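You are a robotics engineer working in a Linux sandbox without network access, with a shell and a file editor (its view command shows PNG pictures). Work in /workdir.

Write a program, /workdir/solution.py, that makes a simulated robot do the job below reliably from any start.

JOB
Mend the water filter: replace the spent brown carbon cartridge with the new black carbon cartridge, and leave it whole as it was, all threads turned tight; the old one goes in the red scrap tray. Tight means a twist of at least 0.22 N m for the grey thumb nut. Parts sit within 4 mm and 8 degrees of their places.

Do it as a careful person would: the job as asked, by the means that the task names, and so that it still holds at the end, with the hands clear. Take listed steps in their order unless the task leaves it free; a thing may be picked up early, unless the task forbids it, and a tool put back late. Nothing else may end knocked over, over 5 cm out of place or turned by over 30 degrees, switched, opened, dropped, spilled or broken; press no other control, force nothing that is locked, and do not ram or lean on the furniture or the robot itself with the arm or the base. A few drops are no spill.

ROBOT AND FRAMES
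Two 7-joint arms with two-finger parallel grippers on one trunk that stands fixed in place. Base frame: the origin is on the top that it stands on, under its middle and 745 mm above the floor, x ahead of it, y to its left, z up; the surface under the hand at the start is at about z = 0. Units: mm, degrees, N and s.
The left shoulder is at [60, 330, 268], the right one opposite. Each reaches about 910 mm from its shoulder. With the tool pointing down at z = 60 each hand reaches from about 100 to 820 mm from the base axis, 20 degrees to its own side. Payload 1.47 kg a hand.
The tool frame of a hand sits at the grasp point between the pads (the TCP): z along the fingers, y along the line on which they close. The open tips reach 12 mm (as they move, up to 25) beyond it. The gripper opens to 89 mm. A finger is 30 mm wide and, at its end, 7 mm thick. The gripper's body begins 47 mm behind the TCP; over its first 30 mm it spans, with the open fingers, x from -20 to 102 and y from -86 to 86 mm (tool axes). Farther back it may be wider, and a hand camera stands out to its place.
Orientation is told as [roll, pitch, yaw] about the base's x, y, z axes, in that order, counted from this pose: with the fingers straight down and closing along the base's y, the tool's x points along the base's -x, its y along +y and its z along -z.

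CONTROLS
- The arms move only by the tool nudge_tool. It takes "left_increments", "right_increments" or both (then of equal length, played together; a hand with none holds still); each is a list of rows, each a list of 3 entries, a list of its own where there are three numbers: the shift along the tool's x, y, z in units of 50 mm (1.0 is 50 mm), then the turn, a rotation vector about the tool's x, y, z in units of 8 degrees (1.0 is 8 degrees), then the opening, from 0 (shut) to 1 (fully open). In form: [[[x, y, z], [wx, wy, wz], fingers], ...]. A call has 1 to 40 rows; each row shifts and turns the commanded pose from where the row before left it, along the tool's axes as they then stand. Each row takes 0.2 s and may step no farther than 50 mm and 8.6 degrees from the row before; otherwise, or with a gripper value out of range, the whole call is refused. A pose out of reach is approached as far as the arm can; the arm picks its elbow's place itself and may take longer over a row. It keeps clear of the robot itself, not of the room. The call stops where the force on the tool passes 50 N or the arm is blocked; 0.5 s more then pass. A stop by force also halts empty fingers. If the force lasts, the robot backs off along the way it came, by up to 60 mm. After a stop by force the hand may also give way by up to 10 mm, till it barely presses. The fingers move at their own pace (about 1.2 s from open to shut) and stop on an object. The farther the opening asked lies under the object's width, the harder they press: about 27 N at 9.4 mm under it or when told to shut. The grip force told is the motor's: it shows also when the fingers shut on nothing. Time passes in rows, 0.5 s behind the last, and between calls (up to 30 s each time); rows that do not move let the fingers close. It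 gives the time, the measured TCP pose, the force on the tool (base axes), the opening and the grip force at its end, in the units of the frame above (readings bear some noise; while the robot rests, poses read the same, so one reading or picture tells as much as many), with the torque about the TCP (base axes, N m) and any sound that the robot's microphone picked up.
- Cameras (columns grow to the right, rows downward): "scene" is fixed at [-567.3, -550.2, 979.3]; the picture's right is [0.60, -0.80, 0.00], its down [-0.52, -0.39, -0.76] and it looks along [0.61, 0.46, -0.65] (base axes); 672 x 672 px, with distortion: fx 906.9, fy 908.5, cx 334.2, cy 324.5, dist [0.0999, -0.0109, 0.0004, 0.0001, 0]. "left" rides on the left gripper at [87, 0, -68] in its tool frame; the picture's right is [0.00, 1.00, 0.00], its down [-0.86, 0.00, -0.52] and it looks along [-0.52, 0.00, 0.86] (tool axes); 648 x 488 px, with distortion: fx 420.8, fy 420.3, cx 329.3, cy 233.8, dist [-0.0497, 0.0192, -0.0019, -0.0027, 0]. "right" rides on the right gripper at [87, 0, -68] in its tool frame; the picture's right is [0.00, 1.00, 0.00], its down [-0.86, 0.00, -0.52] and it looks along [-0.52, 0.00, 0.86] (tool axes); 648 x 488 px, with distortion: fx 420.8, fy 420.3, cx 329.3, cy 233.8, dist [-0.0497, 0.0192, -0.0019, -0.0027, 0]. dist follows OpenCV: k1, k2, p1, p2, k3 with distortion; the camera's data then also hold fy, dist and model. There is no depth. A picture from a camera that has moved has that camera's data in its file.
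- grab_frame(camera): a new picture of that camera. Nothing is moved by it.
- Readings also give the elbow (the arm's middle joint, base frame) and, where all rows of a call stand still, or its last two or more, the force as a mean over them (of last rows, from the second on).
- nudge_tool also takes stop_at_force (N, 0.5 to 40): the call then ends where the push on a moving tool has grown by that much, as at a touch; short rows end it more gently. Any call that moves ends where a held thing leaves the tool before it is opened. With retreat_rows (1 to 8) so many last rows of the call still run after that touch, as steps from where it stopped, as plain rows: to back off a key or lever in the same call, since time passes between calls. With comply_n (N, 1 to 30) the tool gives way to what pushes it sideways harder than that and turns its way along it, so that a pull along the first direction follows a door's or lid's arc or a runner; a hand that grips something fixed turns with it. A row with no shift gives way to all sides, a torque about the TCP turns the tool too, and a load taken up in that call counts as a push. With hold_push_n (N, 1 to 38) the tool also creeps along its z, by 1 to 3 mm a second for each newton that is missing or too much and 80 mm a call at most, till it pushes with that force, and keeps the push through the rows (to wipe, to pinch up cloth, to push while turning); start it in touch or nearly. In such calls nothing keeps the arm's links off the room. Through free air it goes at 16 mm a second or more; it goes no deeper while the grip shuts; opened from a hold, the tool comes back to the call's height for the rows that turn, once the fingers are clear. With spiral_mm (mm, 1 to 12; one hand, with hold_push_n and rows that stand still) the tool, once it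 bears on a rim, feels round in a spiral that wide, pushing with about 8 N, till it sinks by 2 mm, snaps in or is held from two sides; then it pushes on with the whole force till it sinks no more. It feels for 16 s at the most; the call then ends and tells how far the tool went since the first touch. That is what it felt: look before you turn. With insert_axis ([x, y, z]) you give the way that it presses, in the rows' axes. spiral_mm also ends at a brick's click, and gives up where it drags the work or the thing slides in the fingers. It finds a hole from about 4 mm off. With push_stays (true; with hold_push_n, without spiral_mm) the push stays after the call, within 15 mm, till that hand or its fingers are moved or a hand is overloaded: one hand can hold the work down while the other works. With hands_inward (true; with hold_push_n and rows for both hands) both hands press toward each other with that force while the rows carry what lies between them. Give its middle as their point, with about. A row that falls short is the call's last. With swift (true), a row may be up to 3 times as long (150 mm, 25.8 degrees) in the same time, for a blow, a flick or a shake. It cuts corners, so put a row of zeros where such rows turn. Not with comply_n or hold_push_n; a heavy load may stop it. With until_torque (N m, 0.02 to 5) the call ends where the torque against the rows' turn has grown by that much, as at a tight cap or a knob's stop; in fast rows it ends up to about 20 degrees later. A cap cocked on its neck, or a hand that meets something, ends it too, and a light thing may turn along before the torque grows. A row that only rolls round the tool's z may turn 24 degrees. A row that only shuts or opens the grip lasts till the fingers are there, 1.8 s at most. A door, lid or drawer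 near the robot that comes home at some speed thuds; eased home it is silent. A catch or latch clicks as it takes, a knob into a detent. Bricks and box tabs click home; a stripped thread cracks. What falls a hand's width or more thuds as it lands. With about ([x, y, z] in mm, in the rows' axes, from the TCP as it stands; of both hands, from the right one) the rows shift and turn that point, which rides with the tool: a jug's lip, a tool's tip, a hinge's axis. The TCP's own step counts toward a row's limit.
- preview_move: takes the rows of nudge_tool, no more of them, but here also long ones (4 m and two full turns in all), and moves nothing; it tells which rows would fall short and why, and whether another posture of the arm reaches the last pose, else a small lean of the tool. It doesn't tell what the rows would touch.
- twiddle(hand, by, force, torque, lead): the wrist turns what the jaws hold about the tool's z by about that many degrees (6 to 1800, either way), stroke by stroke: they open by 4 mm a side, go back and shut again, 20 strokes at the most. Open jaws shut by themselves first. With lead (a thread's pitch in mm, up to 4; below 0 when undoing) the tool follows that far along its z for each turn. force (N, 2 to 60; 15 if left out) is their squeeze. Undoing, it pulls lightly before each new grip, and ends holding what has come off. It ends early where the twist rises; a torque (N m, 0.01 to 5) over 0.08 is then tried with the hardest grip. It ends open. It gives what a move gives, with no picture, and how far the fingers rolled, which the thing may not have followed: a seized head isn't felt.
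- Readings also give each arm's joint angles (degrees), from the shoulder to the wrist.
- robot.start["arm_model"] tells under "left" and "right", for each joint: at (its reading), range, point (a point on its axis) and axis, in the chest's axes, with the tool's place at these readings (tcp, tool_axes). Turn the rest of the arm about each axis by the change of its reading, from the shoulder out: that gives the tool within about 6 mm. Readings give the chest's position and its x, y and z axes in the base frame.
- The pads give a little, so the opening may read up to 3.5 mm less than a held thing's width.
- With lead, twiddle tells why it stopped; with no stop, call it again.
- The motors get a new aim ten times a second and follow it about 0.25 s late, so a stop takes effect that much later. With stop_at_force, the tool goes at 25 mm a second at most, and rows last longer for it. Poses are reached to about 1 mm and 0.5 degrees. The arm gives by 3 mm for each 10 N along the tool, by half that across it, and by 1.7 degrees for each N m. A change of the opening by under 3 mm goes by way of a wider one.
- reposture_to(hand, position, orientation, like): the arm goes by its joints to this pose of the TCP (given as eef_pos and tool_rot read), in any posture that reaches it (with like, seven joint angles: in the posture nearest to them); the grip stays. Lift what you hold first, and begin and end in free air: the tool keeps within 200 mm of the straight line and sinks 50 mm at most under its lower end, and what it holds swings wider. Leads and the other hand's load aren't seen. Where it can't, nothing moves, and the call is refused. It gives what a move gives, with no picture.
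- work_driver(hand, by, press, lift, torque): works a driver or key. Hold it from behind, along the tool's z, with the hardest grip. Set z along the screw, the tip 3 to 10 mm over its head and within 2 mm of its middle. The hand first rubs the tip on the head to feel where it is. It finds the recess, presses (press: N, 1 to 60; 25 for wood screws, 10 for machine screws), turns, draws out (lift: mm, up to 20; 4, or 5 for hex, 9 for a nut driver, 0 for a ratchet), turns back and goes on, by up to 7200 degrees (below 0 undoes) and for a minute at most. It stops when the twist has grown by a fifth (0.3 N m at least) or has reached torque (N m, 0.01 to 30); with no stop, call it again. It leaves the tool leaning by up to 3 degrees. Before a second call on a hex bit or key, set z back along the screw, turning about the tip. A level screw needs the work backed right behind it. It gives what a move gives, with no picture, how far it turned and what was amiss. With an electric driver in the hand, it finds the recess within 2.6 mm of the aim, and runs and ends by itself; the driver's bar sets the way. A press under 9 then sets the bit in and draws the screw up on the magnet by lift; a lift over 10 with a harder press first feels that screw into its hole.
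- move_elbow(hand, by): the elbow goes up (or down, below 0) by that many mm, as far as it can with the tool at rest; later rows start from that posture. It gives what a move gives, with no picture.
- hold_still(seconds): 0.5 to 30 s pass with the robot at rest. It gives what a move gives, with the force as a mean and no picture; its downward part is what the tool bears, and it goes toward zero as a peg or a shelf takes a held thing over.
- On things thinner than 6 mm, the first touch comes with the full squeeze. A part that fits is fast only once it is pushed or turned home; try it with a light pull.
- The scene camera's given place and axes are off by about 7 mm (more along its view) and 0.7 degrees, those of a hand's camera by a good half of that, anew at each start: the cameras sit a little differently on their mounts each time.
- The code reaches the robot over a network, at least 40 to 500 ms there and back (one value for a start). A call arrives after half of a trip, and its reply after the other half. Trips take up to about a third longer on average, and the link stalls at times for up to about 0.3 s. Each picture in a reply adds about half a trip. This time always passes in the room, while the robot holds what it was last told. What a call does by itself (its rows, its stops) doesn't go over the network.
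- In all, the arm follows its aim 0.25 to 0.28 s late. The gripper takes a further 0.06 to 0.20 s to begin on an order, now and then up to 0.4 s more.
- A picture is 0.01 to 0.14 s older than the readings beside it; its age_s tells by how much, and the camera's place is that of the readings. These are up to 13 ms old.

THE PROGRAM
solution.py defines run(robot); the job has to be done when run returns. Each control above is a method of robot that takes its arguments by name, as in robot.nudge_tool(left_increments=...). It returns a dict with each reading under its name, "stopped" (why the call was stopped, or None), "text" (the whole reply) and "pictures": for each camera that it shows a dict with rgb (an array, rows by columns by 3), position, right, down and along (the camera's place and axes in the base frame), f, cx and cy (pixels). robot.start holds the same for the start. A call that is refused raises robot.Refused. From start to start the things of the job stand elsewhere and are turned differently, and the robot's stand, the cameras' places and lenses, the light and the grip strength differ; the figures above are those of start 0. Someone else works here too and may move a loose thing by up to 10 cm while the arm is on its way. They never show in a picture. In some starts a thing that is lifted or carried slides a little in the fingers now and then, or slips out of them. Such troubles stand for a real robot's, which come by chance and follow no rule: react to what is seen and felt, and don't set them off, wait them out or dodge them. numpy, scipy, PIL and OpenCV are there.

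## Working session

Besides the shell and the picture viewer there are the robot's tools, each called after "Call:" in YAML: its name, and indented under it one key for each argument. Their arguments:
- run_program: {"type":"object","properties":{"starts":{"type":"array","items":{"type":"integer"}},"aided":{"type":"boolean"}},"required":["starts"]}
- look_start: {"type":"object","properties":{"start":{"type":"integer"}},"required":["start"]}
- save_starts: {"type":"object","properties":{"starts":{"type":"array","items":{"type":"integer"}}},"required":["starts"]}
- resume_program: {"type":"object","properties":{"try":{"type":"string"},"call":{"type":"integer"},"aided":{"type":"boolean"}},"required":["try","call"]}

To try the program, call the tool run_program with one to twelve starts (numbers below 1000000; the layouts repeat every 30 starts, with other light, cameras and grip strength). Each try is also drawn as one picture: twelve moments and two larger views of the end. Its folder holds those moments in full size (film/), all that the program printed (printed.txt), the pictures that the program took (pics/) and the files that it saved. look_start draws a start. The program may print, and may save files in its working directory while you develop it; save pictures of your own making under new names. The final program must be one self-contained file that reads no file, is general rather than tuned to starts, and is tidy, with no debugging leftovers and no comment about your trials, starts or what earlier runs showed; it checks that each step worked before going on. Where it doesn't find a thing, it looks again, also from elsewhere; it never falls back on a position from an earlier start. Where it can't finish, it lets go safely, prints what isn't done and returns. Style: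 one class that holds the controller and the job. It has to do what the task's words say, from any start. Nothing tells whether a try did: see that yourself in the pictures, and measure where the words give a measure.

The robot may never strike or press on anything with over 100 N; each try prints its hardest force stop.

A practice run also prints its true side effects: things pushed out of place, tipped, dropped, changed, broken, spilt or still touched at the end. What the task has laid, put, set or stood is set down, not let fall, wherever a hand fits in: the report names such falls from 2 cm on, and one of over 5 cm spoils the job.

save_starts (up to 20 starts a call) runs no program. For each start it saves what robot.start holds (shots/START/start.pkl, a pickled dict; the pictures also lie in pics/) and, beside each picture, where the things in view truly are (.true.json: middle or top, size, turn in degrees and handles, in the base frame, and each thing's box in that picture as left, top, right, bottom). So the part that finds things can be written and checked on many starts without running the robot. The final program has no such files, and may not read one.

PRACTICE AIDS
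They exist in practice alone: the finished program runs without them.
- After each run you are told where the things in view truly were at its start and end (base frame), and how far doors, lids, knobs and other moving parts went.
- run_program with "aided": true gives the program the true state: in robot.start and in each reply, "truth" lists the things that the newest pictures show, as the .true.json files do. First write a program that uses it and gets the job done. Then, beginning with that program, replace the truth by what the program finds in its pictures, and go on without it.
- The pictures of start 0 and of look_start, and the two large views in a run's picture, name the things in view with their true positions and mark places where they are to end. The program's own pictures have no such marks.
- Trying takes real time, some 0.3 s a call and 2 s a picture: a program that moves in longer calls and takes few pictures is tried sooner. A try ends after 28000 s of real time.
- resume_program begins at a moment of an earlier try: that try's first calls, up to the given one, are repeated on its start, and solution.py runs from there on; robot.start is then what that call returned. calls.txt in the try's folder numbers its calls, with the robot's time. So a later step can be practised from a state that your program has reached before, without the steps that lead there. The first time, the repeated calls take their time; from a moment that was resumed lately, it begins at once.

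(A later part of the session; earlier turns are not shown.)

```bash
cd /workdir && sed -n 1,420p main.py
```

```text
"""Mend the water filter: take it apart, change the carbon cartridge and build it up again.

The right arm does the work and sees with its own camera; the left arm waits aside.
Lengths are in mm and angles in degrees. A pose of the hand is the array
[x, y, z, heading, lean]: the heading is the direction in which its camera stands out,
and the lean tips the hand over toward that side.
"""
from types import SimpleNamespace

import cv2
import numpy as np
from scipy.optimize import least_squares
from scipy.spatial.transform import Rotation

UP = np.array([0.0, 0.0, 1.0])
RISE = np.array([0.0, 0.0, 1.0, 0.0, 0.0])
LEVEL = np.eye(3)
LEVEL_HAND = np.diag([-1.0, 1.0, -1.0])
SHOULDERS = {"right": np.array([60.0, -330.0]), "left": np.array([60.0, 330.0])}
SHOULDER = SHOULDERS["right"]
LEFT_REST = np.array([265.0, 560.0, 430.0, -30.0, 0.0])
SURVEY = [np.array(pose, float) for pose in
          ([367, -339, 420, 100, -31], [270, -225, 420, 140, -31], [279, 93, 420, 170, -31])]
HUB = np.array([300.0, -100.0, 380.0, 45.0, 0.0])
FULL_OPENING = 89.0
FINGERTIPS = ((22, 38, 56, 66, 75, 89), (25, 24, 21.6, 19.4, 17, 12))

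CELL = 4.0
CORNER = np.array([-200.0, -680.0])
GRID = CORNER + CELL * np.stack(np.meshgrid(np.arange(210), np.arange(350), indexing="ij"), -1)
UNSEEN_HEIGHT = 270.0
NO_WAY = 2000.0
WALL_LIMIT = 565.0
MARGINS = (8, 14, 22, 32)

ROD_TOP = 181.0
PITCH = 1.25
THREAD_TURN = 2160.0
TIGHT = 0.30
TRAY_FLOOR = 4.0
LEAN = 35.0
BASE = ("white", [(65.3, 1.0), (65.3, 8.0), (63.9, 25.6)])


def part(label, colour, rings, marks, height, width, seat, tips, lean=0.0, mouth=0.0):
    """A round part; heights count from its underside. rings: (radius, height) of its coloured outline;
    marks: the same of the circles on its top; width: where it is gripped; seat: its height on the filter;
    tips: where the fingertips end; lean: how the hand leans to clear the rod; mouth: where its bore begins."""
    return SimpleNamespace(label=label, colour=colour, rings=rings, marks=marks, radius=max(r for r, _ in rings),
                           height=height, width=width, seat=seat, tips=tips, lean=lean, mouth=mouth)


def drum(label, colour, height, seat, tips):
    rings = [(27.2, 0.0), (28.0, 0.8), (28.0, height - 0.8), (27.2, height)]
    return part(label, colour, rings, [(27.5, height), (6.0, height)], height, 56, seat, tips, LEAN)


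PARTS = {
    "blue": drum("blue cartridge", "blue", 30, 32, 9.7),
    "old": drum("brown cartridge", "brown", 30, 62, 9.7),
    "new": drum("black cartridge", "black", 30, 62, 9.7),
    "spacer": drum("orange spacer", "orange", 12, 92, 2.7),
    "pleated": drum("white cartridge", "white", 30, 104, 9.7),
    "housing": part("housing", "blue", [(37.4, 105), (37.4, 106.8), (36, 108.6)], [(4.7, 124)], 124, 30, 32, 111.5,
                    mouth=105.0),
    "nut": part("thumb nut", "grey", [(18.5, 0), (18.5, 13), (17.5, 14)], [(18, 14), (4.4, 14)], 14, 38, 156, 3.5),
    "cap": part("end cap", "yellow", [(11, 0), (11, 12.7), (8, 16)], [], 16, 22, 172, 3.0),
}
LOOSE_ON_ROD = {"nut": 163.5, "cap": 179.5}
COVERS = ["cap", "nut", "housing", "pleated", "spacer"]


def toward(heading):
    angle = np.radians(heading)
    return np.stack([np.cos(angle), np.sin(angle), np.zeros_like(angle)], -1)


def bearing(vector):
    return np.degrees(np.arctan2(vector[1], vector[0]))


def wrapped(angle):
    return (angle + 180.0) % 360.0 - 180.0


def ramp(value, low, high):
    return np.clip((value - low) / (high - low), 0.0, 1.0)


def turned(rotation_vector):
    return Rotation.from_rotvec(rotation_vector, degrees=True).as_matrix()


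def hand_axes(pose):
    return turned([0, 0, pose[3]]) @ turned([0, pose[4], 0]) @ np.diag([1.0, -1.0, -1.0])


def disc(radius):
    size = 2 * int(round(radius / CELL)) + 1
    return cv2.getStructuringElement(cv2.MORPH_ELLIPSE, (size, size))


def square(radius, step):
    """Level shifts of up to a radius each way."""
    steps = np.arange(-radius, radius + step / 2, step)
    return np.stack(np.meshgrid(steps, steps, [0.0]), -1).reshape(-1, 3)


def within(centre, radius):
    return np.linalg.norm(GRID - centre[:2], axis=-1) <= radius


def lookup(chart, points):
    cells = np.clip(np.rint((points[..., :2] - CORNER) / CELL).astype(int), 0, np.array(chart.shape) - 1)
    return chart[cells[..., 0], cells[..., 1]]


def sample(image, pixels):
    chart = pixels.reshape(-1, pixels.shape[-2], 2).astype(np.float32)
    values = cv2.remap(image, chart, None, cv2.INTER_LINEAR, borderMode=cv2.BORDER_REPLICATE)
    return values.reshape(pixels.shape[:-1] + image.shape[2:])


class FilterRepair:
    """The controller and the job. A step that fails for good raises RuntimeError;
    a part that leaves the fingers raises InterruptedError, and is then found and taken again."""

    def __init__(self, robot):
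        self.robot = robot
        self.reading = robot.start
        self.pose = self.measured_pose()
        self.opening = FULL_OPENING
        self.mount = np.zeros(6)
        self.ground = np.zeros(GRID.shape[:2], np.float32)
        self.axis = None
        self.spout = None
        self.tray = None
        self.stack = ["blue", "old"] + COVERS[::-1]
        self.seats = {name: spec.seat for name, spec in PARTS.items()}
        self.lying = {}
        self.held = None
        self.bumps = 0

    # ---------------------------------------------------------------- moving

    def measured(self, hand="right"):
        turn = Rotation.from_euler("xyz", self.reading[hand + "_tool_rot"], degrees=True)
        return np.array(self.reading[hand + "_eef_pos"], float), turn.as_matrix() @ LEVEL_HAND

    def measured_pose(self):
        point, axes = self.measured()
        outward = bearing(point[:2] - SHOULDER)
        heading = outward + wrapped(bearing(axes[:, 1]) + 90.0 - outward)
        return np.r_[point, heading, np.degrees(np.arcsin(-axes[2, 0]))]

    def force(self):
        return np.array(self.reading["right_ft_force"], float)

    def width(self):
        return self.reading["right_gripper_width"]

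    def row(self, axes, shift, next_axes):
        turn = Rotation.from_matrix(axes.T @ next_axes).as_rotvec(degrees=True)
        return [(axes.T @ shift / 50.0).tolist(), (turn / 8.0).tolist(), self.opening / FULL_OPENING]

    def still(self, count=1):
        return [[[0, 0, 0], [0, 0, 0], self.opening / FULL_OPENING]] * count

    def rows(self, poses, pace, turn):
        rows, last = [], self.pose
        for pose in poses:
            change = pose - last
            count = int(max(np.linalg.norm(change[:3]) / pace, np.linalg.norm(change[3:]) / turn)) + 1
            axes = [hand_axes(last + change * k / count) for k in range(count + 1)]
            rows += [self.row(axes[k], change[:3] / count, axes[k + 1]) for k in range(count)]
            last = pose
        return rows

    def play(self, rows, **options):
        for first in range(0, len(rows), 40):
            self.reading = self.robot.nudge_tool(right_increments=rows[first:first + 40], **options)
            if self.reading["stopped"]:
                break

    def move(self, *poses, pace=30.0, turn=8.0, **options):
        """Go through the poses; tells whether the hand got to the last one."""
        changed = np.any(np.abs(np.array(poses) - self.pose) > 1e-6, axis=0)
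        self.play(self.rows(poses, pace, turn), **options)
        actual = self.measured_pose()
        astray = np.abs(actual - poses[-1]) > (5, 5, 5, 4, 4)
        arrived = not (self.reading["stopped"] or astray.any())
        self.pose = np.array(poses[-1]) if arrived else np.where(changed | astray, actual, poses[-1])
        self.check_hold()
        return arrived

    def check_hold(self):
        if self.held and self.width() < PARTS[self.held.name].width - 6:
            name, self.held = self.held.name, None
            self.lying[name] = np.r_[self.pose[:2], 0.0]
            raise InterruptedError(f"the {PARTS[name].label} slipped out of the fingers")

    def trim(self):
        """Take out what the measured pose lacks of the wanted one."""
        for _ in range(2):
            point, axes = self.measured()
            shift, wanted = self.pose[:3] - point, hand_axes(self.pose)
            angle = np.degrees(Rotation.from_matrix(axes.T @ wanted).magnitude())
            if np.abs(shift).max() < 0.65 and angle < 0.8:
                return
            if angle > 8 or np.linalg.norm(shift) > 20:
                raise RuntimeError("the arm does not follow")
            self.play([self.row(axes, 0.7 * shift, wanted if angle >= 0.8 else axes)])
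            self.check_hold()

    def fingers(self, opening):
        self.opening = min(opening, FULL_OPENING)
        self.play(self.still())

    def reachable(self, poses):
        every = len(poses) // 14 + 1
        rows = self.rows(poses[:-2:every] + poses[-2:], 150.0, 45.0)
        return "every row is in reach" in self.robot.preview_move(right_increments=rows[:40])["text"]

    def reposture(self, hand, pose):
        side = 1.0 if hand == "right" else -1.0
        outward = bearing(pose[:2] - SHOULDERS[hand])
        angles = Rotation.from_matrix(hand_axes(pose) @ LEVEL_HAND).as_euler("xyz", degrees=True)
        like = [side * outward, -20, 0, 110, 0, 90, side * (outward - pose[3])]
        self.reading = self.robot.reposture_to(hand=hand, position=pose[:3].tolist(),
                                               orientation=angles.tolist(), like=[float(a) for a in like])
        if np.linalg.norm(self.measured(hand)[0] - pose[:3]) > 8:
            raise RuntimeError(f"the {hand} arm did not get to its place")
        if hand == "right":
            self.pose = pose.copy()

    def make_room(self):
        """Draw both hands in, swing the left arm aside and raise the right one over the table."""
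        rows = {}
        for hand, shoulder in SHOULDERS.items():
            point, axes = self.measured(hand)
            out = point[:2] - shoulder
            goal = np.r_[shoulder + out * min(1.0, 340.0 / np.linalg.norm(out)), 430.0]
            rows[hand + "_increments"] = [self.row(axes, (goal - point) / 8, axes)] * 8
        self.reading = self.robot.nudge_tool(**rows)
        self.reposture("left", LEFT_REST)
        self.reposture("right", SURVEY[0])

    # ---------------------------------------------------------------- keeping clear

    def relief(self, without=None):
        """The height of whatever stands on each cell of the table."""
        chart = self.ground.copy()
        chart[GRID[..., 0] > WALL_LIMIT] = NO_WAY
        chart[(np.abs(GRID[..., 0] + 16) < 96) & (np.abs(GRID[..., 1]) < 30)] = 108
        posts = [(np.zeros(2), 50, 108), (np.zeros(2), 22, NO_WAY), (SHOULDER, 64, 16), (SHOULDER, 50, 330),
                 (SHOULDERS["left"], 90, NO_WAY), (LEFT_REST, 110, NO_WAY)]
        if self.axis is not None:
            posts.append((self.axis, 67, 36))
            if without not in self.stack:
                posts.append((self.axis, 6, ROD_TOP))
                posts += [(self.axis, PARTS[n].radius + 2, self.seats[n] + PARTS[n].height) for n in self.stack]
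            if self.spout is None:
                posts.append((self.axis, 105, 114))
            else:
                posts += [(self.axis + r * toward(self.spout), 6, 114) for r in range(60, 104, 6)]
        posts += [(place, PARTS[n].radius + 2, place[2] + PARTS[n].height)
                  for n, place in self.lying.items() if n != without]
        for centre, radius, height in posts:
            chart = np.maximum(chart, np.float32(height) * within(centre, radius))
        return chart

    @staticmethod
    def hand_shape(opening):
        """Points on the fingers, the gripper's body, its camera and the wrist, in the tool frame."""
        half, tip = opening / 2, np.interp(opening, *FINGERTIPS)
        knuckle = min(half + 42, 86)
        finger = [(half, tip), (half + 8, tip), (half + 12, tip - 20), (half + 22, tip - 38), (knuckle, tip - 42)]
        points = [(x, side * y, z) for x in (-15, 0, 15) for side in (-1, 1) for y, z in finger]
        points += [(x, y, z) for x in (-20, 0, 20) for y in np.linspace(-knuckle, knuckle, 9) for z in (-47, -77)]
        points += [(x, y, z) for x, z in ((40, -80), (60, -76), (80, -58), (103, -58), (112, -80), (105, -105))
                   for y in (-20, 0, 20)]
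        ring = toward(np.arange(0.0, 360.0, 24.0))
        rear = [radius * ring + z * UP for radius, z in
                ((42, -82), (50, -110), (50, -140), (50, -175), (50, -210), (50, -250), (50, -290))]
        return np.vstack([points] + rear)

    def body(self, pose, shape, laden=False):
        """The shape at a pose, with the wrist's side link and, if laden, the underside of the held part."""
        axes = hand_axes(pose)
        wrist = pose[:3] - 247 * axes[:, 2]
        ring = toward(np.arange(0.0, 360.0, 30.0))
        points = [pose[:3] + shape @ axes.T, wrist + 76 * toward(bearing(SHOULDER - wrist[:2])) + 50 * (ring - UP)]
        if laden and self.held:
            radius = PARTS[self.held.name].radius
            foot = np.vstack([radius * ring, radius / 2 * ring[::2], np.zeros(3)])
            points.append(pose[:3] + axes @ self.held.foot + foot @ (axes @ self.held.axes).T)
        return np.vstack(points)

    @staticmethod
    def strain(pose):
        """How awkward a pose is for the arm; above 1 it is not tried."""
        wrist = pose[:3] - 247 * hand_axes(pose)[:, 2] - np.r_[SHOULDER, 268.0]
        twist = abs(wrapped(pose[3] - bearing(wrist)))
        out = np.linalg.norm(wrist[:2])
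        reach = np.hypot(out - 76, wrist[2])
        return max(twist / 135.0, 1 - (out - 130) / 100, 1 - (reach - 114) / 70, 1 - (614 - reach) / 120)

    @staticmethod
    def grasp_pose(name, place, heading, lean):
        spec, angle = PARTS[name], np.radians(lean)
        height = spec.tips + np.interp(spec.width, *FINGERTIPS) * np.cos(angle) + 15 * abs(np.sin(angle))
        return np.r_[place + height * UP + 5 * np.sin(angle) * toward(heading), heading, lean]

    def charts(self, without=None):
        relief = self.relief(without)
        relief[relief <= 12] = 0
        return [cv2.dilate(relief, disc(margin)) for margin in MARGINS]

    def headings(self, name, place, lean, charts):
        """(merit, heading) of the ways in which the hand can come down on a part at a place, best first."""
        shape = self.hand_shape(PARTS[name].width + 18)
        ways = []
        for heading in bearing(place[:2] - SHOULDER) + np.arange(-150.0, 151.0, 10.0):
            pose = self.grasp_pose(name, place, heading, lean)
            strain = self.strain(pose)
            if strain <= 1:
                points = self.body(pose, shape)
                room = 0
                for margin, chart in zip(MARGINS, charts):
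                    below = lookup(chart, points)
                    if np.any((below > 0) & (points[:, 2] < below + margin / 2)):
                        break
                    room = margin
                if room:
                    ways.append((room - 16 * strain ** 2, heading))
        return sorted(ways, reverse=True)

    @staticmethod
    def off_shoulder(pose):
        out = pose[:2] - SHOULDER
        return np.r_[SHOULDER + out * max(1.0, 190.0 / np.linalg.norm(out)), pose[2:]]

    def paths(self, goal):
        """Chains of close poses that lead to the goal: the direct one first, then some that turn elsewhere."""
        def leg(first, last):
            change = last - first
            count = int(max(np.linalg.norm(change[:2]) / 14, np.linalg.norm(change[3:]) / 3.5)) + 1
            return [first + change * share for share in np.arange(1, count + 1) / count]

        if np.linalg.norm(goal[:2] - self.pose[:2]) < 40 and abs(goal[4] - self.pose[4]) < 5:
            yield [self.pose] + leg(self.pose, goal)
        first, last = self.off_shoulder(self.pose), self.off_shoulder(goal)
        upright = np.array([1, 1, 1, 1, 0])
        hub_in, hub_out = np.r_[HUB[:3], first[3:]], np.r_[HUB[:3], last[3:]]
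        for stops in ([], [np.r_[first[:3], last[3:]]], [np.r_[last[:3], first[3:]]], [hub_in, hub_out],
                      [first * upright, last * upright], [pose * upright for pose in (first, hub_in, hub_out, last)]):
            across = [pose for ends in zip([first] + stops, stops + [last]) for pose in leg(*ends)]
            yield [self.pose] + leg(self.pose, first) + [self.off_shoulder(pose) for pose in across] + leg(last, goal)

    def route(self, path, chart, floor):
        """The path, lifted to a floor and over whatever the chart holds; None if there is no way over."""
        way, goal = np.array(path), path[-1]
        shape = np.vstack([self.hand_shape(self.opening), self.hand_shape(self.width())])
        need = []
        for pose in way:
            points = self.body(pose, shape, laden=True)
            need.append(max(floor, pose[2] + np.max(lookup(chart, points) + 12 - points[:, 2])))
        need[0], need[-1] = max(need[0], self.pose[2]), max(need[-1], goal[2])
        need = np.minimum(np.maximum.accumulate(need), np.maximum.accumulate(need[::-1])[::-1])
        apart = np.abs(np.subtract.outer(np.arange(len(way)), np.arange(len(way))))
        way[:, 2] = np.max(need - 14 * np.maximum(apart - 2, 0), axis=1)
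        if way[:, 2].max() > 480:
            return None
        climb = [way[0]] * 2 if way[0, 2] > self.pose[2] + 2 else []
        return climb + list(way[2:-1:2]) + [way[-1]] * (2 if way[-1, 2] > goal[2] + 2 else 1) + [goal]

    def travel(self, goal, then=None):
        """Go to the goal if the arm can get there, and from there to the pose then. The empty hand stays high."""
        relief = self.relief()
        cruise = 0.0 if self.held else min(max(self.pose[2], goal[2]), 250.0)
        for margin, floor in ((20, cruise), (8, 0.0)):
            chart = cv2.dilate(relief, disc(margin))
            for path in self.paths(goal):
                way = self.route(path, chart, floor)
                if way and self.reachable(way + ([] if then is None else [then])):
                    return self.follow(way)
        return False

    def follow(self, way):
        """Go along a way; where something stops the arm, go back to where it began."""
        start = self.pose
        if self.move(*way, pace=42.0, turn=8.4):
            return True
        if self.reading["stopped"]:
            self.bumps += 1
            passed = np.argmin(np.linalg.norm(np.array(way) - self.pose, axis=1))
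            self.move(*way[:passed][::-1], start)
            if self.bumps > 2:
                raise RuntimeError("something unseen is in the arm's way")
        return False

    def hover(self, name, place, lean, height, without=None):
        """Bring the hand to a height over its grasp of a part at a place."""
        headings = []
        for _, heading in self.headings(name, place, lean, self.charts(without)):
            if all(abs(heading - other) > 15 for other in headings):
                headings.append(heading)
        grasps = [self.grasp_pose(name, place, heading, lean) for heading in headings[:7]]

        def approach():
            return any(self.travel(grasp + height * RISE, then=grasp) for grasp in grasps)

        return bool(grasps) and (approach() or self.untangle() and approach())

    def untangle(self):
        """Give an arm that has wound itself up its plain posture back; tells whether it had."""
        if abs(self.reading["right_joint angles"][2]) < 80 or not self.travel(HUB):
            return False
        self.reposture("right", HUB)
        return True
```

```bash
cd /workdir && sed -n 420,800p main.py
```

```text
        return True

    def parking_places(self, name):
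        """Free places for a part, out of the way of the work that is still to come, best first."""
        spec = PARTS[name]
        sites = [("old", self.axis + PARTS["old"].seat * UP, "blue"), ("old", self.tray, None)]
        if "new" in self.lying:
            sites.append(("new", self.lying["new"], "new"))
        kept = [np.zeros((1, 3))]
        for other, place, without in sites:
            for _, heading in self.headings(other, place, LEAN, self.charts(without))[:1]:
                kept.append(self.body(self.grasp_pose(other, place, heading, LEAN), self.hand_shape(74)))
        kept = np.vstack(kept)
        kept = kept[kept[:, 2] < spec.height + 20, :2]
        charts = self.charts()
        bare = cv2.distanceTransform((self.relief() == 0).astype(np.uint8), cv2.DIST_L2, 5) * CELL - spec.radius
        spots = GRID[::4, ::4][(bare[::4, ::4] > 10) & (GRID[::4, ::4, 0] > 70)]
        gaps = np.linalg.norm(spots[:, None] - kept, axis=2).min(axis=1) - spec.radius
        merits = (np.minimum(lookup(bare, spots), 36) + np.minimum(gaps, 36)
                  - 0.08 * np.linalg.norm(spots - self.axis[:2], axis=1))
        ranked = []
        for index in np.argsort(-merits)[:200:2]:
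            place = np.r_[spots[index], 0.0]
            ranked += [(merits[index] + merit, place) for merit, _ in self.headings(name, place, spec.lean, charts)[:1]]
        places = []
        for _, place in sorted(ranked, key=lambda entry: -entry[0]):
            if all(np.linalg.norm(place - other) > 60 for other in places):
                places.append(place)
        return places[:5]

    # ---------------------------------------------------------------- seeing

    def photo(self):
        self.play(self.still())
        self.check_hold()
        return self.developed(self.robot.grab_frame(camera="right")["pictures"]["right"])

    @staticmethod
    def developed(picture):
        rgb = picture["rgb"].astype(np.float32) / 255
        axes = np.array([picture["right"], picture["down"], picture["along"]], float).T
        return SimpleNamespace(
            soft=cv2.GaussianBlur(np.sqrt(rgb), (0, 0), 0.7),
            hsv=cv2.split(cv2.cvtColor(cv2.GaussianBlur(rgb, (0, 0), 0.9), cv2.COLOR_RGB2HSV)),
            place=np.array(picture["position"], float), axes=Rotation.from_matrix(axes).as_matrix(),
            focal=np.array([picture["f"], picture["fy"]]), centre=np.array([picture["cx"], picture["cy"]]),
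            lens=np.array(picture["dist"], float), size=np.array(rgb.shape[1::-1]), colours={})

    def project(self, view, points, mount=None):
        """Pixels of points; mount is the shift and turn by which the camera sits off its given place."""
        mount = self.mount if mount is None else mount
        local = ((points - view.place) @ view.axes - mount[:3]) @ turned(mount[3:])
        x, y = (np.clip(local[..., k] / np.maximum(local[..., 2], 1.0), -1.5, 1.5) for k in (0, 1))
        k1, k2, p1, p2, k3 = view.lens
        r2 = x * x + y * y
        gain = 1 + r2 * (k1 + r2 * (k2 + r2 * k3))
        bent = [x * gain + 2 * p1 * x * y + p2 * (r2 + 2 * x * x), y * gain + p1 * (r2 + 2 * y * y) + 2 * p2 * x * y]
        return np.stack(bent, -1) * view.focal + view.centre

    @staticmethod
    def in_picture(view, pixels):
        return np.all((pixels > 3) & (pixels < view.size - 4), axis=-1)

    @staticmethod
    def colour(view, name):
        """How well each pixel matches a colour, from 0 to 1."""
        if name not in view.colours:
            hue, sat, value = view.hsv
            warm = ramp(hue, 12, 18) * ramp(hue, 44, 38)
            plain = sat[(warm > 0.5) & (sat > 0.26) & (sat < 0.6) & (value > 0.15)]
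            wood = float(np.median(plain)) if plain.size else 0.38
            match = {
                "wood": lambda: warm * ramp(sat, 0.6 * wood, 0.76 * wood) * ramp(value, 0.1, 0.18),
                "red": lambda: ramp(np.abs(wrapped(hue - 3)), 14, 10) * ramp(sat, 0.35, 0.5) * ramp(value, 0.1, 0.18),
                "green": lambda: ramp(np.abs(hue - 110), 45, 35) * ramp(sat, 0.08, 0.16) * ramp(value, 0.08, 0.14),
                "yellow": lambda: ramp(hue, 35, 39) * ramp(hue, 68, 60) * ramp(sat, 0.3, 0.42),
                "blue": lambda: ramp(hue, 180, 195) * ramp(hue, 245, 232) * ramp(sat, 0.12, 0.25),
                "white": lambda: ramp(sat, 0.9 * wood, 0.5 * wood) * ramp(value, 0.25, 0.4),
                "grey": lambda: ramp(sat, 0.95 * wood, 0.6 * wood) * ramp(value, 0.08, 0.16),
                "black": lambda: np.maximum(ramp(value, 0.28, 0.16), ramp(sat, 0.28, 0.18) * ramp(value, 0.6, 0.48)),
                "orange": lambda: warm * ramp(sat, wood + 0.12, wood + 0.35) * ramp(value, 0.2, 0.45),
                "brown": lambda: warm * ramp(sat, wood + 0.05, wood + 0.3) * ramp(value, 0.7, 0.45),
                "any": lambda: np.zeros_like(hue),
            }[name]()
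            view.colours[name] = match.astype(np.float32)
        return view.colours[name]

    def cover(self, view, colour, points):
        """The share of a colour at each point, and 0 outside the picture."""
        pixels = self.project(view, points)
        return sample(self.colour(view, colour), pixels) * self.in_picture(view, pixels)

    def outline(self, view, rings, origin, axes, mount, count=64):
        """Points of a round body (in its own frame) along its outline, and the outline's outward normals."""
        circle = toward(np.arange(0.0, 360.0, 3.0))
        points = np.vstack([radius * circle + height * UP for radius, height in rings])
        pixels = self.project(view, origin + points @ axes.T, mount)
        hull = cv2.convexHull(pixels.astype(np.float32), returnPoints=False).ravel()
        hull = np.r_[hull, hull[0]]
        steps = np.diff(pixels[hull], axis=0)
        lengths = np.linalg.norm(steps, axis=1) + 1e-9
        arc = np.r_[0, np.cumsum(lengths)]
        at = (np.arange(count) + 0.5) * arc[-1] / count
        side = np.searchsorted(arc, at) - 1
        share = ((at - arc[side]) / lengths[side])[:, None]
        normals = steps[side][:, ::-1] * (1, -1) / lengths[side, None]
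        return points[hull[side]] * (1 - share) + points[hull[side + 1]] * share, normals

    def edges(self, view, colour, pixels, normals, span):
        """The best edge within span pixels along each normal, and whether there is one."""
        along = np.arange(-span - 2, span + 2.01, 0.5)
        lines = pixels[:, None] + along[:, None] * normals[:, None]
        shades, along = sample(view.soft, lines), along[4:-4]
        slope = np.linalg.norm(shades[:, 2:] - shades[:, :-2], axis=2)[:, 3:-3]
        merit = slope * np.exp(-0.5 * (along / span) ** 2)
        if colour != "any":
            match = sample(self.colour(view, colour), lines)
            merit *= np.clip(match[:, :-8] - match[:, 8:], 0, 1) + 0.15 * match[:, :-8]
        merit = merit[:, 1:-1] * (slope[:, 1:-1] >= np.maximum(slope[:, 2:], slope[:, :-2]))
        line, best = np.arange(len(pixels)), np.argmax(merit, axis=1)
        before, peak, after = (slope[line, best + k] for k in range(3))
        offset = along[best + 1] + 0.25 * (before - after) / np.minimum(before - 2 * peak + after, -1e-6)
        return pixels + offset[:, None] * normals, (merit[line, best] > 0.004) & self.in_picture(view, pixels)

    def fit(self, views, sections, model, spread, spans=(5.0, 2.5, 1.2, 0.8)):
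        """Fit outlines to edges. model(x) gives the body's origin, its axes and the camera's mount;
        spread is how far each x may be from 0. Returns x and the share of each outline that lies on an edge."""
        def misses(x):
            origin, axes, mount = model(x)
            return [np.sum((self.project(view, origin + points @ axes.T, mount) - found) * normals, axis=1)
                    for view, points, normals, found in matches]

        x = np.zeros(len(spread))
        for span in spans:
            origin, axes, mount = model(x)
            matches, shown, scale = [], [], 0.6
            for view in views:
                for colour, rings in sections:
                    points, normals = self.outline(view, rings, origin, axes, mount)
                    placed = origin + points @ axes.T
                    pixels = self.project(view, placed, mount)
                    reach = max(3, round(span * view.focal[0] / np.linalg.norm(placed.mean(axis=0) - view.place)))
                    found, good = self.edges(view, colour, pixels, normals, reach)
                    matches.append((view, points[good], normals[good], found[good]))
                    shown.append(max(self.in_picture(view, pixels).sum(), len(pixels) / 2))
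                    scale = max(scale, reach / 5)
            x = least_squares(lambda x: np.concatenate(misses(x) + [x / spread]), x,
                              loss="cauchy", f_scale=scale, max_nfev=12).x
        support = np.array([np.sum(np.abs(miss) < 1.5) for miss in misses(x)]) / shown
        return x, support.reshape(len(views), -1)

    def contrast(self, view, sections, places):
        """How much more a body at each place would have its colour inside its outline than around it."""
        away = (places - view.place) * (1, 1, 0)
        away /= np.linalg.norm(away, axis=1, keepdims=True) + 1e-9
        frames = np.stack([away, np.cross(UP, away), np.broadcast_to(UP, away.shape)], axis=1)
        far = toward(np.linspace(-90.0, 90.0, 7))
        total = 0
        for colour, rings in sections:
            radius, low, high = max(r for r, _ in rings), rings[0][1], rings[-1][1]
            inner = np.vstack([0.8 * radius * far + (high - 1) * UP, -0.85 * radius * far + (low + 2) * UP])
            outer = np.vstack([(radius + 4) * far + (high + 2) * UP, -(radius + 4) * far + (low - 2) * UP])
            inside, around = (self.cover(view, colour, places[:, None] + ring @ frames) for ring in (inner, outer))
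            total = total + inside.mean(axis=1) - around.mean(axis=1)
        return total / len(sections)

    def sharpness(self, view, sections, placings):
        """How well a body's outlines lie on edges, from 0 to 1, for each of its placings (origin, axes)."""
        origins, frames = (np.array(column) for column in zip(*placings))
        total = 0
        for _, rings in sections:
            points, normals = self.outline(view, rings, *placings[len(placings) // 2], self.mount)
            pixels = self.project(view, origins[:, None] + points @ frames.transpose(0, 2, 1))
            step = sample(view.soft, pixels + 1.5 * normals) - sample(view.soft, pixels - 1.5 * normals)
            total = total + (np.tanh(np.linalg.norm(step, axis=-1) / 0.08) * self.in_picture(view, pixels)).mean(axis=1)
        return total / len(sections)

    def locate(self, view, sections, guess, radius, sure=0.7, taken=None):
        """Where a body stands upright within a radius of a guess, off the taken cells, with outlines
        at least so sharp; None if the picture doesn't show it."""
        coloured = [section for section in sections if section[0] != "any"]
        places = guess + square(radius, 2.0 if radius < 60 else 4.0)
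        places = places[self.in_picture(view, self.project(view, places + sections[0][1][-1][1] * UP))]
        if taken is not None:
            places = places[~lookup(taken, places)]
        if not len(places):
            return None
        scores = np.concatenate([self.contrast(view, coloured, places[k:k + 20000])
                                 for k in range(0, len(places), 20000)])
        starts = [guess]
        while len(starts) < 6 and scores.max() > 0.1:
            starts.append(places[np.argmax(scores)])
            scores[np.linalg.norm(places - starts[-1], axis=1) < 12] = 0
        best, best_merit = None, sure + 0.38
        self.debug = []
        for start in starts:
            near = start + square(8, 1.0)
            start = near[np.argmax(self.sharpness(view, sections, [(place, LEVEL) for place in near]))]
            x, _ = self.fit([view], sections, lambda x: (start + np.r_[x, 0], LEVEL, self.mount),
                            np.array([2.0, 2.0]), (1.2, 0.8))
            place = start + np.r_[x, 0]
            sharp = self.sharpness(view, sections, [(place, LEVEL)])[0]
            merit = sharp + self.contrast(view, coloured, place[None])[0]
            self.debug.append((place, sharp, merit - sharp))
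            if sharp > sure and merit > best_merit:
                best, best_merit = place, merit
        return best

    @staticmethod
    def sections(name, lift=0.0):
        """The outlines by which a part is known: its coloured body first, then the circles on its top."""
        spec = PARTS[name]
        return [(colour, [(radius, height + lift) for radius, height in rings])
                for colour, rings in [(spec.colour, spec.rings)] + [("any", [mark]) for mark in spec.marks]]

    def filter_sections(self):
        """The outlines by which the filter is known, as far as it is built up."""
        names = [name for name in ("cap", "housing") if name in self.stack] or self.stack[-1:]
        return [self.sections(name, self.seats[name])[0] for name in names] + [BASE]

    def bare_rod(self):
        top = PARTS[self.stack[-1]]
        return "any", [(4.0, top.seat + top.height), (4.0, ROD_TOP)]

    def find_filter(self, view, radius=130):
        axis = self.locate(view, self.filter_sections(), self.axis, radius, sure=0.58)
        if axis is not None and "nut" not in self.stack:
            x, _ = self.fit([view], [BASE, self.bare_rod()], lambda x: (axis + np.r_[x, 0], LEVEL, self.mount),
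                            np.array([2.0, 2.0]), (2.0, 1.2, 0.8))
            axis = axis + np.r_[x, 0]
        return axis

    def find_part(self, view, name, guess, radius):
        """Where a part stands: on the filter at the guess's height, or else on the table or in a tray."""
        if name in self.stack:
            return self.locate(view, self.sections(name), guess, radius)
        relief = self.relief(name)
        taken = (relief > self.ground) & (relief > 30)
        for floor in sorted((0.0, TRAY_FLOOR), key=lambda floor: abs(floor - guess[2])):
            place = self.locate(view, self.sections(name), np.r_[guess[:2], floor], radius, taken=taken)
            if place is not None:
                tray = max(self.around(view, colour, name, place) for colour in ("red", "green"))
                if (tray > 0.5) == (floor > 0):
                    return place
        return None

    def around(self, view, colour, name, place):
        """The share of a colour on the ground just before a part at a place, as the camera sees it."""
        arc = toward(bearing(view.place - place) + np.arange(-80.0, 81.0, 10.0))
        return self.cover(view, colour, place + np.stack([(PARTS[name].radius + gap) * arc for gap in (3, 6)])).mean()

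    def tray_in(self, view, colour):
        """The corners of the tray of that colour, if the picture shows all of it."""
        mask = self.cover(view, colour, np.dstack([GRID, np.full(GRID.shape[:2], 10.0)])) > 0.5
        mask = cv2.morphologyEx(mask.astype(np.uint8), cv2.MORPH_CLOSE, disc(8))
        for contour in cv2.findContours(mask, cv2.RETR_EXTERNAL, cv2.CHAIN_APPROX_SIMPLE)[0]:
            box = cv2.minAreaRect(contour)
            if all(abs(side * CELL - 128) < 14 for side in box[1]):
                return CORNER + CELL * cv2.boxPoints(box)[:, ::-1]
        return None

    def find_tray(self, view):
        corners = self.tray_in(view, "red")
        return None if corners is None else np.r_[corners.mean(axis=0), TRAY_FLOOR]

    def find_spout(self, views):
        """The direction of the spout: where its bend lies on edges in all views."""
        directions = np.arange(-180.0, 180.0, 3.0)
        bend = np.array([(65, z) for z in range(60, 101, 8)] + [(r, 108) for r in range(70, 100, 4)], float)
        points = self.axis + toward(directions)[:, None] * bend[:, :1] + bend[:, 1:] * UP
        strength = []
        for view in views:
            slope = np.hypot(*(np.linalg.norm(cv2.Sobel(view.soft, -1, k, 1 - k), axis=2) for k in (0, 1)))
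            pixels = self.project(view, points)
            slope = sample(cv2.GaussianBlur(np.minimum(slope, 0.4), (0, 0), 2), pixels)
            strength.append(np.where(self.in_picture(view, pixels), slope, 0.15))
        strength = np.median(strength, axis=0)
        return directions[np.argmax(strength.mean(axis=1) + np.percentile(strength, 20, axis=1))]

    def chart_ground(self, views):
        """Bare wood is free, trays are low, the leaflet ahead rises from its front edge, the rest is tall."""
        table = np.dstack([GRID, np.zeros(GRID.shape[:2])])
        free, trays = np.zeros((2,) + GRID.shape[:2], np.uint8)
        for view in views:
            free |= self.cover(view, "wood", table) > 0.5
            for colour in ("red", "green"):
                patch = (self.cover(view, colour, table + 10 * UP) > 0.5).astype(np.uint8)
                for contour in cv2.findContours(patch, cv2.RETR_EXTERNAL, cv2.CHAIN_APPROX_SIMPLE)[0]:
                    if 3000 < cv2.contourArea(contour) * CELL ** 2 < 22000:
                        cv2.fillConvexPoly(trays, cv2.convexHull(contour), 1)
        free = cv2.morphologyEx(free | trays, cv2.MORPH_OPEN, disc(8))
        for place, radius in [(self.axis, 80)] + [(p, PARTS[n].radius + 14) for n, p in self.lying.items()]:
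            free |= within(place, radius)
        free = cv2.morphologyEx(free, cv2.MORPH_CLOSE, disc(14))
        _, labels, sizes, _ = cv2.connectedComponentsWithStats(1 - free)
        blocked = (free == 0) & (sizes[labels, cv2.CC_STAT_AREA] * CELL ** 2 > 8000)
        behind = np.cumsum(np.cumsum(blocked & (GRID[..., 0] > 280), axis=0) > 0, axis=0) * CELL
        ground = np.where(blocked, UNSEEN_HEIGHT, 12.0 * trays)
        ground[blocked & (within(SHOULDER, 110) | within(np.array([-100.0, -100.0]), 260))] = 16
        self.ground = np.where(behind > 0, np.minimum(40 + 3 * behind, UNSEEN_HEIGHT), ground).astype(np.float32)

    def look_over(self, place, height, skip=0):
        """Bring the upright hand to where its camera looks down on a place; skip passes over the first choices."""
        shape = self.hand_shape(FULL_OPENING)
        chart = cv2.dilate(self.relief(), disc(20))
        outward = bearing(place[:2] - SHOULDER)
        choices = []
        for heading in outward + np.arange(-90.0, 91.0, 30.0):
            for back in (0.0, 45.0, 90.0, 135.0):
                pose = np.r_[place[:2] + back * toward(heading)[:2], height + back / 2, heading, 0.0]
                points = self.body(pose, shape, laden=True)
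                extra = max(0.0, np.max(lookup(chart, points) + 12 - points[:, 2]))
                if self.strain(pose) < 0.8 and extra < 150:
                    choices.append((back + extra + 0.2 * abs(heading - self.pose[3]), pose + extra * RISE))
                    break
        choices.sort(key=lambda choice: choice[0])
        return any(self.travel(pose) for _, pose in choices[skip:skip + 3])

    def search(self, finder, place, height, label):
        """Look for a thing: first where it should be, then from farther off, then over the whole table."""
        approaches = [lambda: self.look_over(place, height), lambda: self.look_over(place, height + 90, skip=2)]
        approaches += [lambda pose=pose: self.travel(pose) for pose in SURVEY]
        for approach in approaches:
            if not self.held:
                self.opening = FULL_OPENING
            found = finder(self.photo()) if approach() else None
            if found is not None:
                return found
        raise RuntimeError(f"the {label} is not to be found")

    def sight_filter(self):
        self.axis = self.search(self.find_filter, self.axis, 250.0, "filter")

    def sight_part(self, name):
        guess = self.lying.pop(name)
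        self.lying[name] = self.search(lambda view: self.find_part(view, name, guess, 300), guess,
                                       PARTS[name].height + 150.0, PARTS[name].label)

    def survey(self):
        views = [self.photo() for pose in SURVEY if self.move(pose, pace=45.0, turn=8.4)]
        middle = np.array([180.0, -60.0, 0.0])
        lid = self.sections("housing", PARTS["housing"].seat)[:1]
        sightings = (self.locate(view, lid, middle, 300, sure=0.5) for view in views[::-1])
        self.axis = next((axis for axis in sightings if axis is not None), None)
        if self.axis is None:
            self.axis = self.search(lambda view: self.locate(view, lid, middle, 300, sure=0.5), middle, 330.0, "filter")
        self.chart_ground(views)
        close_views = self.calibrate()
        self.spout = self.find_spout(views + close_views)
        self.chart_ground(views)
        trays = [tray for tray in map(self.find_tray, views) if tray is not None]
        self.tray = trays[-1] if trays else self.search(self.find_tray, middle, 330.0, "red tray")
        sightings = (self.find_part(view, "new", middle, 330) for view in views)
        self.lying["new"] = next((place for place in sightings if place is not None), middle)
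        if self.lying["new"] is middle:
            self.sight_part("new")
        self.chart_ground(views)

    def calibrate(self):
        """Find the filter's axis and how the camera sits on the hand, from views all around the filter."""
        for _ in range(3):
            low, high = self.sweep(250.0)
            poses = [np.r_[self.axis[:2], z, low + share * (high - low), lean] for share, z, lean in
                     ((0.9, 320, -8), (0.95, 245, 0), (0.65, 245, 0), (0.5, 225, 22), (0.35, 245, 0), (0.05, 245, 0))]
            views = [self.photo() for pose in poses if self.travel(pose)]
            if len(views) >= 3:
                x, support = self.fit(views, self.filter_sections(),
                                      lambda x: (self.axis + np.r_[x[6:], 0], LEVEL, x[:6]),
                                      np.array([4, 4, 5, 0.5, 0.5, 0.5, 10, 10]), (14, 9, 5, 2.5, 1.2, 0.8, 0.8))
                if support[:, 1].min() > 0.45:
                    self.mount, self.axis = x[:6], self.axis + np.r_[x[6:], 0]
                    return views
            self.sight_filter()
        raise RuntimeError("the views of the filter do not agree")

    def sweep(self, height):
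        """The widest range of headings through which the upright hand can turn over the filter."""
        chart = cv2.dilate(self.relief("blue"), disc(14))
        shape = self.hand_shape(60)
        headings = bearing(self.axis[:2] - SHOULDER) + np.arange(-135.0, 136.0, 5.0)
        runs = [[]]
```

```bash
cd /workdir && sed -n 800,1180p main.py
```

```text
        runs = [[]]
        for heading in headings:
            points = self.body(np.r_[self.axis[:2], height, heading, 0], shape)
            if np.all(points[:, 2] > lookup(chart, points) + 5):
                runs[-1].append(heading)
            else:
                runs.append([])
        run = max(runs, key=len)
        if len(run) < 8:
            raise RuntimeError("there is no room to turn the hand over the filter")
        return run[0], run[-1]

    def measure_hold(self, view):
        """See whether the held part has sunk or tipped between the fingers."""
        point, axes = self.measured()
        sections = self.sections(self.held.name)
        foot, grip_axes = self.held.foot, self.held.axes
        pads = np.array([0.0, 0.0, 18.0])

        def slid(x):
            pitch = turned([0, x[1], 0])
            return pads + pitch @ (foot - pads) - x[0] * grip_axes[:, 2], pitch @ grip_axes

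        def model(x):
            new_foot, new_axes = slid(x)
            return point + axes @ new_foot, axes @ new_axes, self.mount

        pitches = np.arange(-20.0, 21.0) if PARTS[self.held.name].radius > 20 else np.zeros(1)
        trials = np.stack(np.meshgrid(np.arange(-12.0, 12.5, 0.5), pitches), -1).reshape(-1, 2)
        sharp = self.sharpness(view, sections, [model(x)[:2] for x in trials])
        merit = sharp - 0.006 * np.abs(trials[:, 0]) - 0.003 * np.abs(trials[:, 1])
        self.debug = trials[np.argmax(merit)], merit.max(), merit[len(merit) // 2]
        if merit.max() > max(0.6, merit[len(merit) // 2] + 0.04):
            self.held.foot, self.held.axes = slid(trials[np.argmax(merit)])

    # ---------------------------------------------------------------- handling

    def carrying_lean(self):
        """The lean at which the held part is upright."""
        upright = self.held.axes[:, 2]
        return np.degrees(np.arctan2(-upright[0], -upright[2]))

    def carrying_pose(self, place):
        """The pose in which the held part stands upright with its underside at a place."""
        pose = np.r_[place, self.pose[3], self.carrying_lean()]
        pose[:3] -= hand_axes(pose) @ self.held.foot
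        return pose

    def foot(self):
        point, axes = self.measured()
        return point + axes @ self.held.foot

    def feel_down(self, depth, force=4.0):
        """Lower the hand until it touches something; tells whether it did."""
        return not self.move(self.pose - depth * RISE, pace=5.0, stop_at_force=force)

    def feel_for_bore(self, push, width):
        """Press the held part down and let it circle until the rod's tip enters it."""
        down = (hand_axes(self.pose).T @ -UP).tolist()
        self.play(self.still(5), hold_push_n=push, spiral_mm=width, insert_axis=down)
        self.pose = np.r_[self.measured()[0], self.pose[3:]]
        self.check_hold()

    def reach_for(self, name, lean):
        """Put the open fingers around a part, wherever it is; returns its place, or None if there is no room."""
        spec = PARTS[name]
        on_filter = name in self.stack
        for _ in range(5):
            if on_filter:
                self.sight_filter()
            guess = self.axis + self.seats[name] * UP if on_filter else self.lying[name]
            self.opening = max(spec.width + 18, 70.0)
            if not self.hover(name, guess, lean, 45.0 if lean else 60.0, without=name):
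                return None
            place = self.find_part(self.photo(), name, guess, 20)
            if place is None:
                if not on_filter:
                    self.sight_part(name)
                continue
            if not on_filter:
                self.lying[name] = place
            if np.linalg.norm(place - guess) > 8:
                continue
            self.opening = spec.width + 18
            grasp = self.grasp_pose(name, place, *self.pose[3:])
            self.move(grasp + (spec.height - spec.tips + 10) * RISE, pace=15.0)
            self.trim()
            if not self.feel_down(self.pose[2] - grasp[2]) or self.pose[2] < grasp[2] + 2:
                self.trim()
                return place
            self.move(grasp + 50 * RISE, pace=15.0)
        raise RuntimeError(f"the fingers do not get around the {spec.label}")

    def squeeze(self, name):
        self.fingers(PARTS[name].width - 13)
        return -4.5 < self.width() - PARTS[name].width < 2

    def take_hold(self, name, place):
        """Note that the part at a place is now in the shut fingers, which have drawn it to their middle."""
        point, axes = self.measured()
        heading = turned([0, 0, self.pose[3]])
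        self.held = SimpleNamespace(name=name, foot=axes.T @ (place - point) * (1, 0, 1), axes=axes.T @ heading)
        self.lying.pop(name, None)
        self.seats[name] = PARTS[name].seat
        if name in self.stack:
            self.stack.remove(name)

    def pick(self, name, lean):
        """Take a part off the filter or the table; tells whether there was room for that."""
        spec = PARTS[name]
        on_filter = name in self.stack
        for _ in range(3):
            place = self.reach_for(name, lean)
            if place is None:
                return False
            if self.squeeze(name):
                break
            self.fingers(spec.width + 18)
            self.move(self.pose + 45 * RISE, pace=15.0)
        else:
            raise RuntimeError(f"the {spec.label} cannot be gripped")
        if name == "nut" and on_filter and self.seats[name] == spec.seat:
            place = self.unscrew()
        self.take_hold(name, place)
        lift = ROD_TOP + 14 - place[2] if on_filter else 36.0
        if not self.move(self.pose + lift * RISE, pace=10.0):
            raise RuntimeError(f"the {spec.label} does not come free")
        return True

    def let_go(self):
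        self.held = None
        self.fingers(self.width() + 18)
        self.move(self.pose + 30 * RISE, pace=12.0)

    def set_down(self, place, colour):
        """Stand the held part on a place that has to show a colour; tells whether that was done."""
        name = self.held.name
        if not self.hover(name, place, self.carrying_lean(), 40.0):
            return False
        view = self.photo()
        self.measure_hold(view)
        if self.around(view, colour, name, place) < 0.7:
            return False
        self.move(self.carrying_pose(place + 15 * UP), pace=12.0)
        if self.feel_down(25.0) and abs(self.foot()[2] - place[2]) < 6:
            self.lying[name] = np.r_[self.foot()[:2], place[2]]
            self.let_go()
            return True
        self.move(self.pose + 40 * RISE, pace=12.0)
        return False

    def park(self):
        label = PARTS[self.held.name].label
        if not any(self.set_down(place, "wood") for place in self.parking_places(self.held.name)):
            raise RuntimeError(f"there is no free place for the {label}")
        return True

    def scrap(self):
        """Stand the held cartridge in the red tray and see that it is there."""
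        spots = [self.tray] + [self.tray + 20 * toward(angle) for angle in np.arange(0.0, 360.0, 60.0)]
        charts = self.charts()
        merits = [max(self.headings("old", spot, self.carrying_lean(), charts), default=(-99,))[0] for spot in spots]
        merits[0] += 12
        placed = any(self.set_down(spots[k], "red") for k in np.argsort(merits)[:-3:-1])
        if not placed:
            self.park()
        self.tray = self.search(self.find_tray, self.tray, 210.0, "red tray")
        if placed:
            self.sight_part("old")
        return self.lying["old"][2] > 0 and np.linalg.norm(self.lying["old"] - self.tray) < 45

    def aim_at_rod(self):
        """Bring the held part just over the rod's tip, in line with it; tells whether that was done."""
        name = self.held.name
        for _ in range(3):
            seat = self.axis + PARTS[name].seat * UP
            if not self.hover(name, seat, self.carrying_lean(), ROD_TOP + 20 - seat[2], without="blue"):
                return False
            view = self.photo()
            self.measure_hold(view)
            if self.filter_in_place(view):
                self.move(self.carrying_pose(self.axis + (ROD_TOP + 6) * UP), pace=10.0)
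                self.trim()
                return True
            self.sight_filter()
        return False

    def filter_in_place(self, view):
        sections = [self.bare_rod()] if PARTS[self.held.name].lean else [BASE]
        x, support = self.fit([view], sections, lambda x: (self.axis + np.r_[x, 0], LEVEL, self.mount),
                              np.array([1.0, 1.0]), (2.0, 1.2, 0.8))
        return support.mean() > 0.25 and np.linalg.norm(x) < 2.5

    def slide_down(self, goal):
        """Lower the held part, which is in line with the rod, until it rests at a height; tells whether it does."""
        entry = ROD_TOP - PARTS[self.held.name].mouth
        if entry < ROD_TOP and not self.feel_down(self.foot()[2] - entry - 6):
            self.trim()
        for force in (3.0, 4.0, 5.0, 6.0, 8.0):
            touched = self.feel_down(self.foot()[2] - goal + 6, force)
            height = self.foot()[2]
            if height < goal + 4:
                return touched
            if abs(height - entry) < 5:
                self.feel_for_bore(6.0, 5.0)
                if self.foot()[2] > entry - 2:
                    break
            else:
                self.move(self.pose + np.r_[self.force()[:2] / 7.0, 1.0, 0, 0])
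        return False

    def press_on_cap(self):
        seat = PARTS["cap"].seat
        self.feel_down(self.foot()[2] - seat + 4, 3.0)
        self.feel_for_bore(14.0, 4.0)
        return abs(self.foot()[2] - seat) < 2.5

    def install(self):
        """Put the held part in its place on the filter; failing that, set it down to be taken anew."""
        name = self.held.name
        for _ in range(2):
            if not self.aim_at_rod():
                break
            if self.press_on_cap() if name == "cap" else self.slide_down(LOOSE_ON_ROD.get(name, PARTS[name].seat)):
                self.stack.append(name)
                if name == "nut":
                    self.screw_tight()
                self.let_go()
                return True
            self.move(self.pose + (ROD_TOP + 20 - self.foot()[2]) * RISE, pace=10.0)
        self.park()
        return False

    # ---------------------------------------------------------------- the thumb nut

    def stroke(self, heading, turn=24.0, **options):
        """Turn the gripped nut to a heading, following its thread; returns how far it went."""
        start = self.pose.copy()
        goal = start + (heading - start[3]) * np.array([0, 0, PITCH / 360, 1, 0])
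        self.move(goal, turn=turn, **options)
        return abs(self.pose[3] - start[3])

    def regrip_nut(self, heading, lift=0.0):
        self.fingers(PARTS["nut"].width + 11)
        self.move(np.r_[self.pose[:3] + lift * UP, heading, 0.0], turn=24.0)
        if not self.squeeze("nut"):
            raise RuntimeError("the fingers have lost the thumb nut")

    def nut_holds(self):
        """Whether the thread resists a light pull."""
        self.play(self.still(3))
        before = self.force()[2]
        self.move(self.pose + 2.5 * RISE, self.pose + 2.5 * RISE, self.pose + 2.5 * RISE)
        pull = before - self.force()[2]
        self.move(self.pose - 2.5 * RISE)
        return pull > 1.8

    def stroke_range(self):
        low, high = self.sweep(self.pose[2])
        ends = []
        for end in (low, high):
            for heading in np.linspace(end, self.pose[3], 12):
                if self.reachable([np.r_[self.pose[:3], heading, 0.0]]):
                    break
            ends.append(heading)
        if ends[1] - ends[0] < 30:
            raise RuntimeError("the wrist cannot turn the thumb nut")
        return ends

    def unscrew(self):
        """Undo the gripped nut until it is free of the thread; returns the place of its underside."""
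        low, high = self.stroke_range()
        start = self.pose[2]
        total = self.stroke(high)
        while total < THREAD_TURN or self.nut_holds():
            if total > 2 * THREAD_TURN:
                raise RuntimeError("the thumb nut does not come off")
            self.regrip_nut(low)
            total += max(self.stroke(high), 20.0)
        return np.r_[self.pose[:2], PARTS["nut"].seat + self.pose[2] - start]

    def screw_tight(self):
        """Run the held nut down its thread until it is snug, then give it the twist that makes it tight."""
        lift = self.grasp_pose("nut", self.foot(), 0.0, 0.0)[2] - self.measured()[0][2]
        self.held = None
        low, high = self.stroke_range()
        total, snug = 0.0, 0
        while total < 1.5 * THREAD_TURN and snug < 3:
            brisk = THREAD_TURN - 150 - total
            if brisk > 20:
                total += max(self.stroke(max(low, self.pose[3] - brisk), until_torque=0.15), 5.0)
            else:
                total += max(self.stroke(low, turn=6.0, until_torque=0.1), 5.0)
            if self.reading["stopped"] and total > THREAD_TURN - 400:
                snug += 1
                if self.last_twist(low, high):
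                    return
                self.regrip_nut(high)
            elif self.pose[3] < low + 5:
                self.regrip_nut(high, lift)
                lift = 0.0
        raise RuntimeError("the thumb nut does not draw tight")

    def last_twist(self, low, high):
        """Tighten the snug nut; tells whether the twist rose to what is asked."""
        if not low + 45 < self.pose[3] < high - 45:
            self.regrip_nut((low + high) / 2)
        self.reading = self.robot.twiddle(hand="right", by=32.0, torque=TIGHT, lead=PITCH)
        self.pose = self.measured_pose() * (1, 1, 1, 1, 0)
        self.opening = self.width()
        return "rose to the torque" in self.reading["text"]

    # ---------------------------------------------------------------- the job

    def recover(self, name):
        """Find a part that has left the fingers: it may have slid back onto the filter."""
        fell = self.lying.pop(name)
        self.fingers(PARTS[name].width + 18)
        if np.linalg.norm(fell - self.axis) < 15 and self.look_over(self.axis, 250.0):
            height = LOOSE_ON_ROD.get(name, PARTS[name].seat)
            if self.locate(self.photo(), self.sections(name), self.axis + height * UP, 6) is not None:
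                self.stack.append(name)
                self.seats[name] = height
                return
        self.lying[name] = fell
        self.sight_part(name)

    def transfer(self, name, deliver):
        """Take a part and deliver it, as often as it takes."""
        spec = PARTS[name]
        for _ in range(6):
            try:
                if deliver == self.install:
                    self.sight_filter()
                lean = spec.lean if name in self.stack or deliver == self.install else 0.0
                if self.pick(name, lean):
                    if deliver():
                        return
                elif lean and name in self.lying and self.pick(name, 0.0):
                    self.park()
                else:
                    raise RuntimeError(f"the hand cannot get at the {spec.label}")
            except InterruptedError as slip:
                print(slip)
                self.recover(name)
                if deliver == self.install and name in self.stack and name not in LOOSE_ON_ROD:
                    return
        raise RuntimeError(f"the {spec.label} does not get to its place")

    def steps(self):
        steps = [(f"take off the {PARTS[name].label}", name, self.park) for name in COVERS]
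        steps.append(("put the brown cartridge in the red tray", "old", self.scrap))
        return steps + [(f"fit the {PARTS[name].label}", name, self.install) for name in ["new"] + COVERS[::-1]]

    def give_up(self):
        """Set down whatever is held and take the hand away."""
        for measure in (lambda: self.held and self.foot()[2] > ROD_TOP and self.park(),
                        lambda: self.held and self.feel_down(self.foot()[2] + 10), self.let_go):
            try:
                measure()
            except (RuntimeError, InterruptedError, self.robot.Refused) as trouble:
                print(f"While letting go: {trouble}.")

    def work(self):
        steps = self.steps()
        try:
            self.make_room()
            self.survey()
            while steps:
                self.transfer(*steps[0][1:])
                steps.pop(0)
            self.sight_filter()
            print("The filter is mended.")
        except (RuntimeError, self.robot.Refused) as trouble:
            print(f"Stopped: {trouble}. Not done: {'; '.join(step[0] for step in steps) or 'the last look'}.")
            self.give_up()


def run(robot):
    FilterRepair(robot).work()
```

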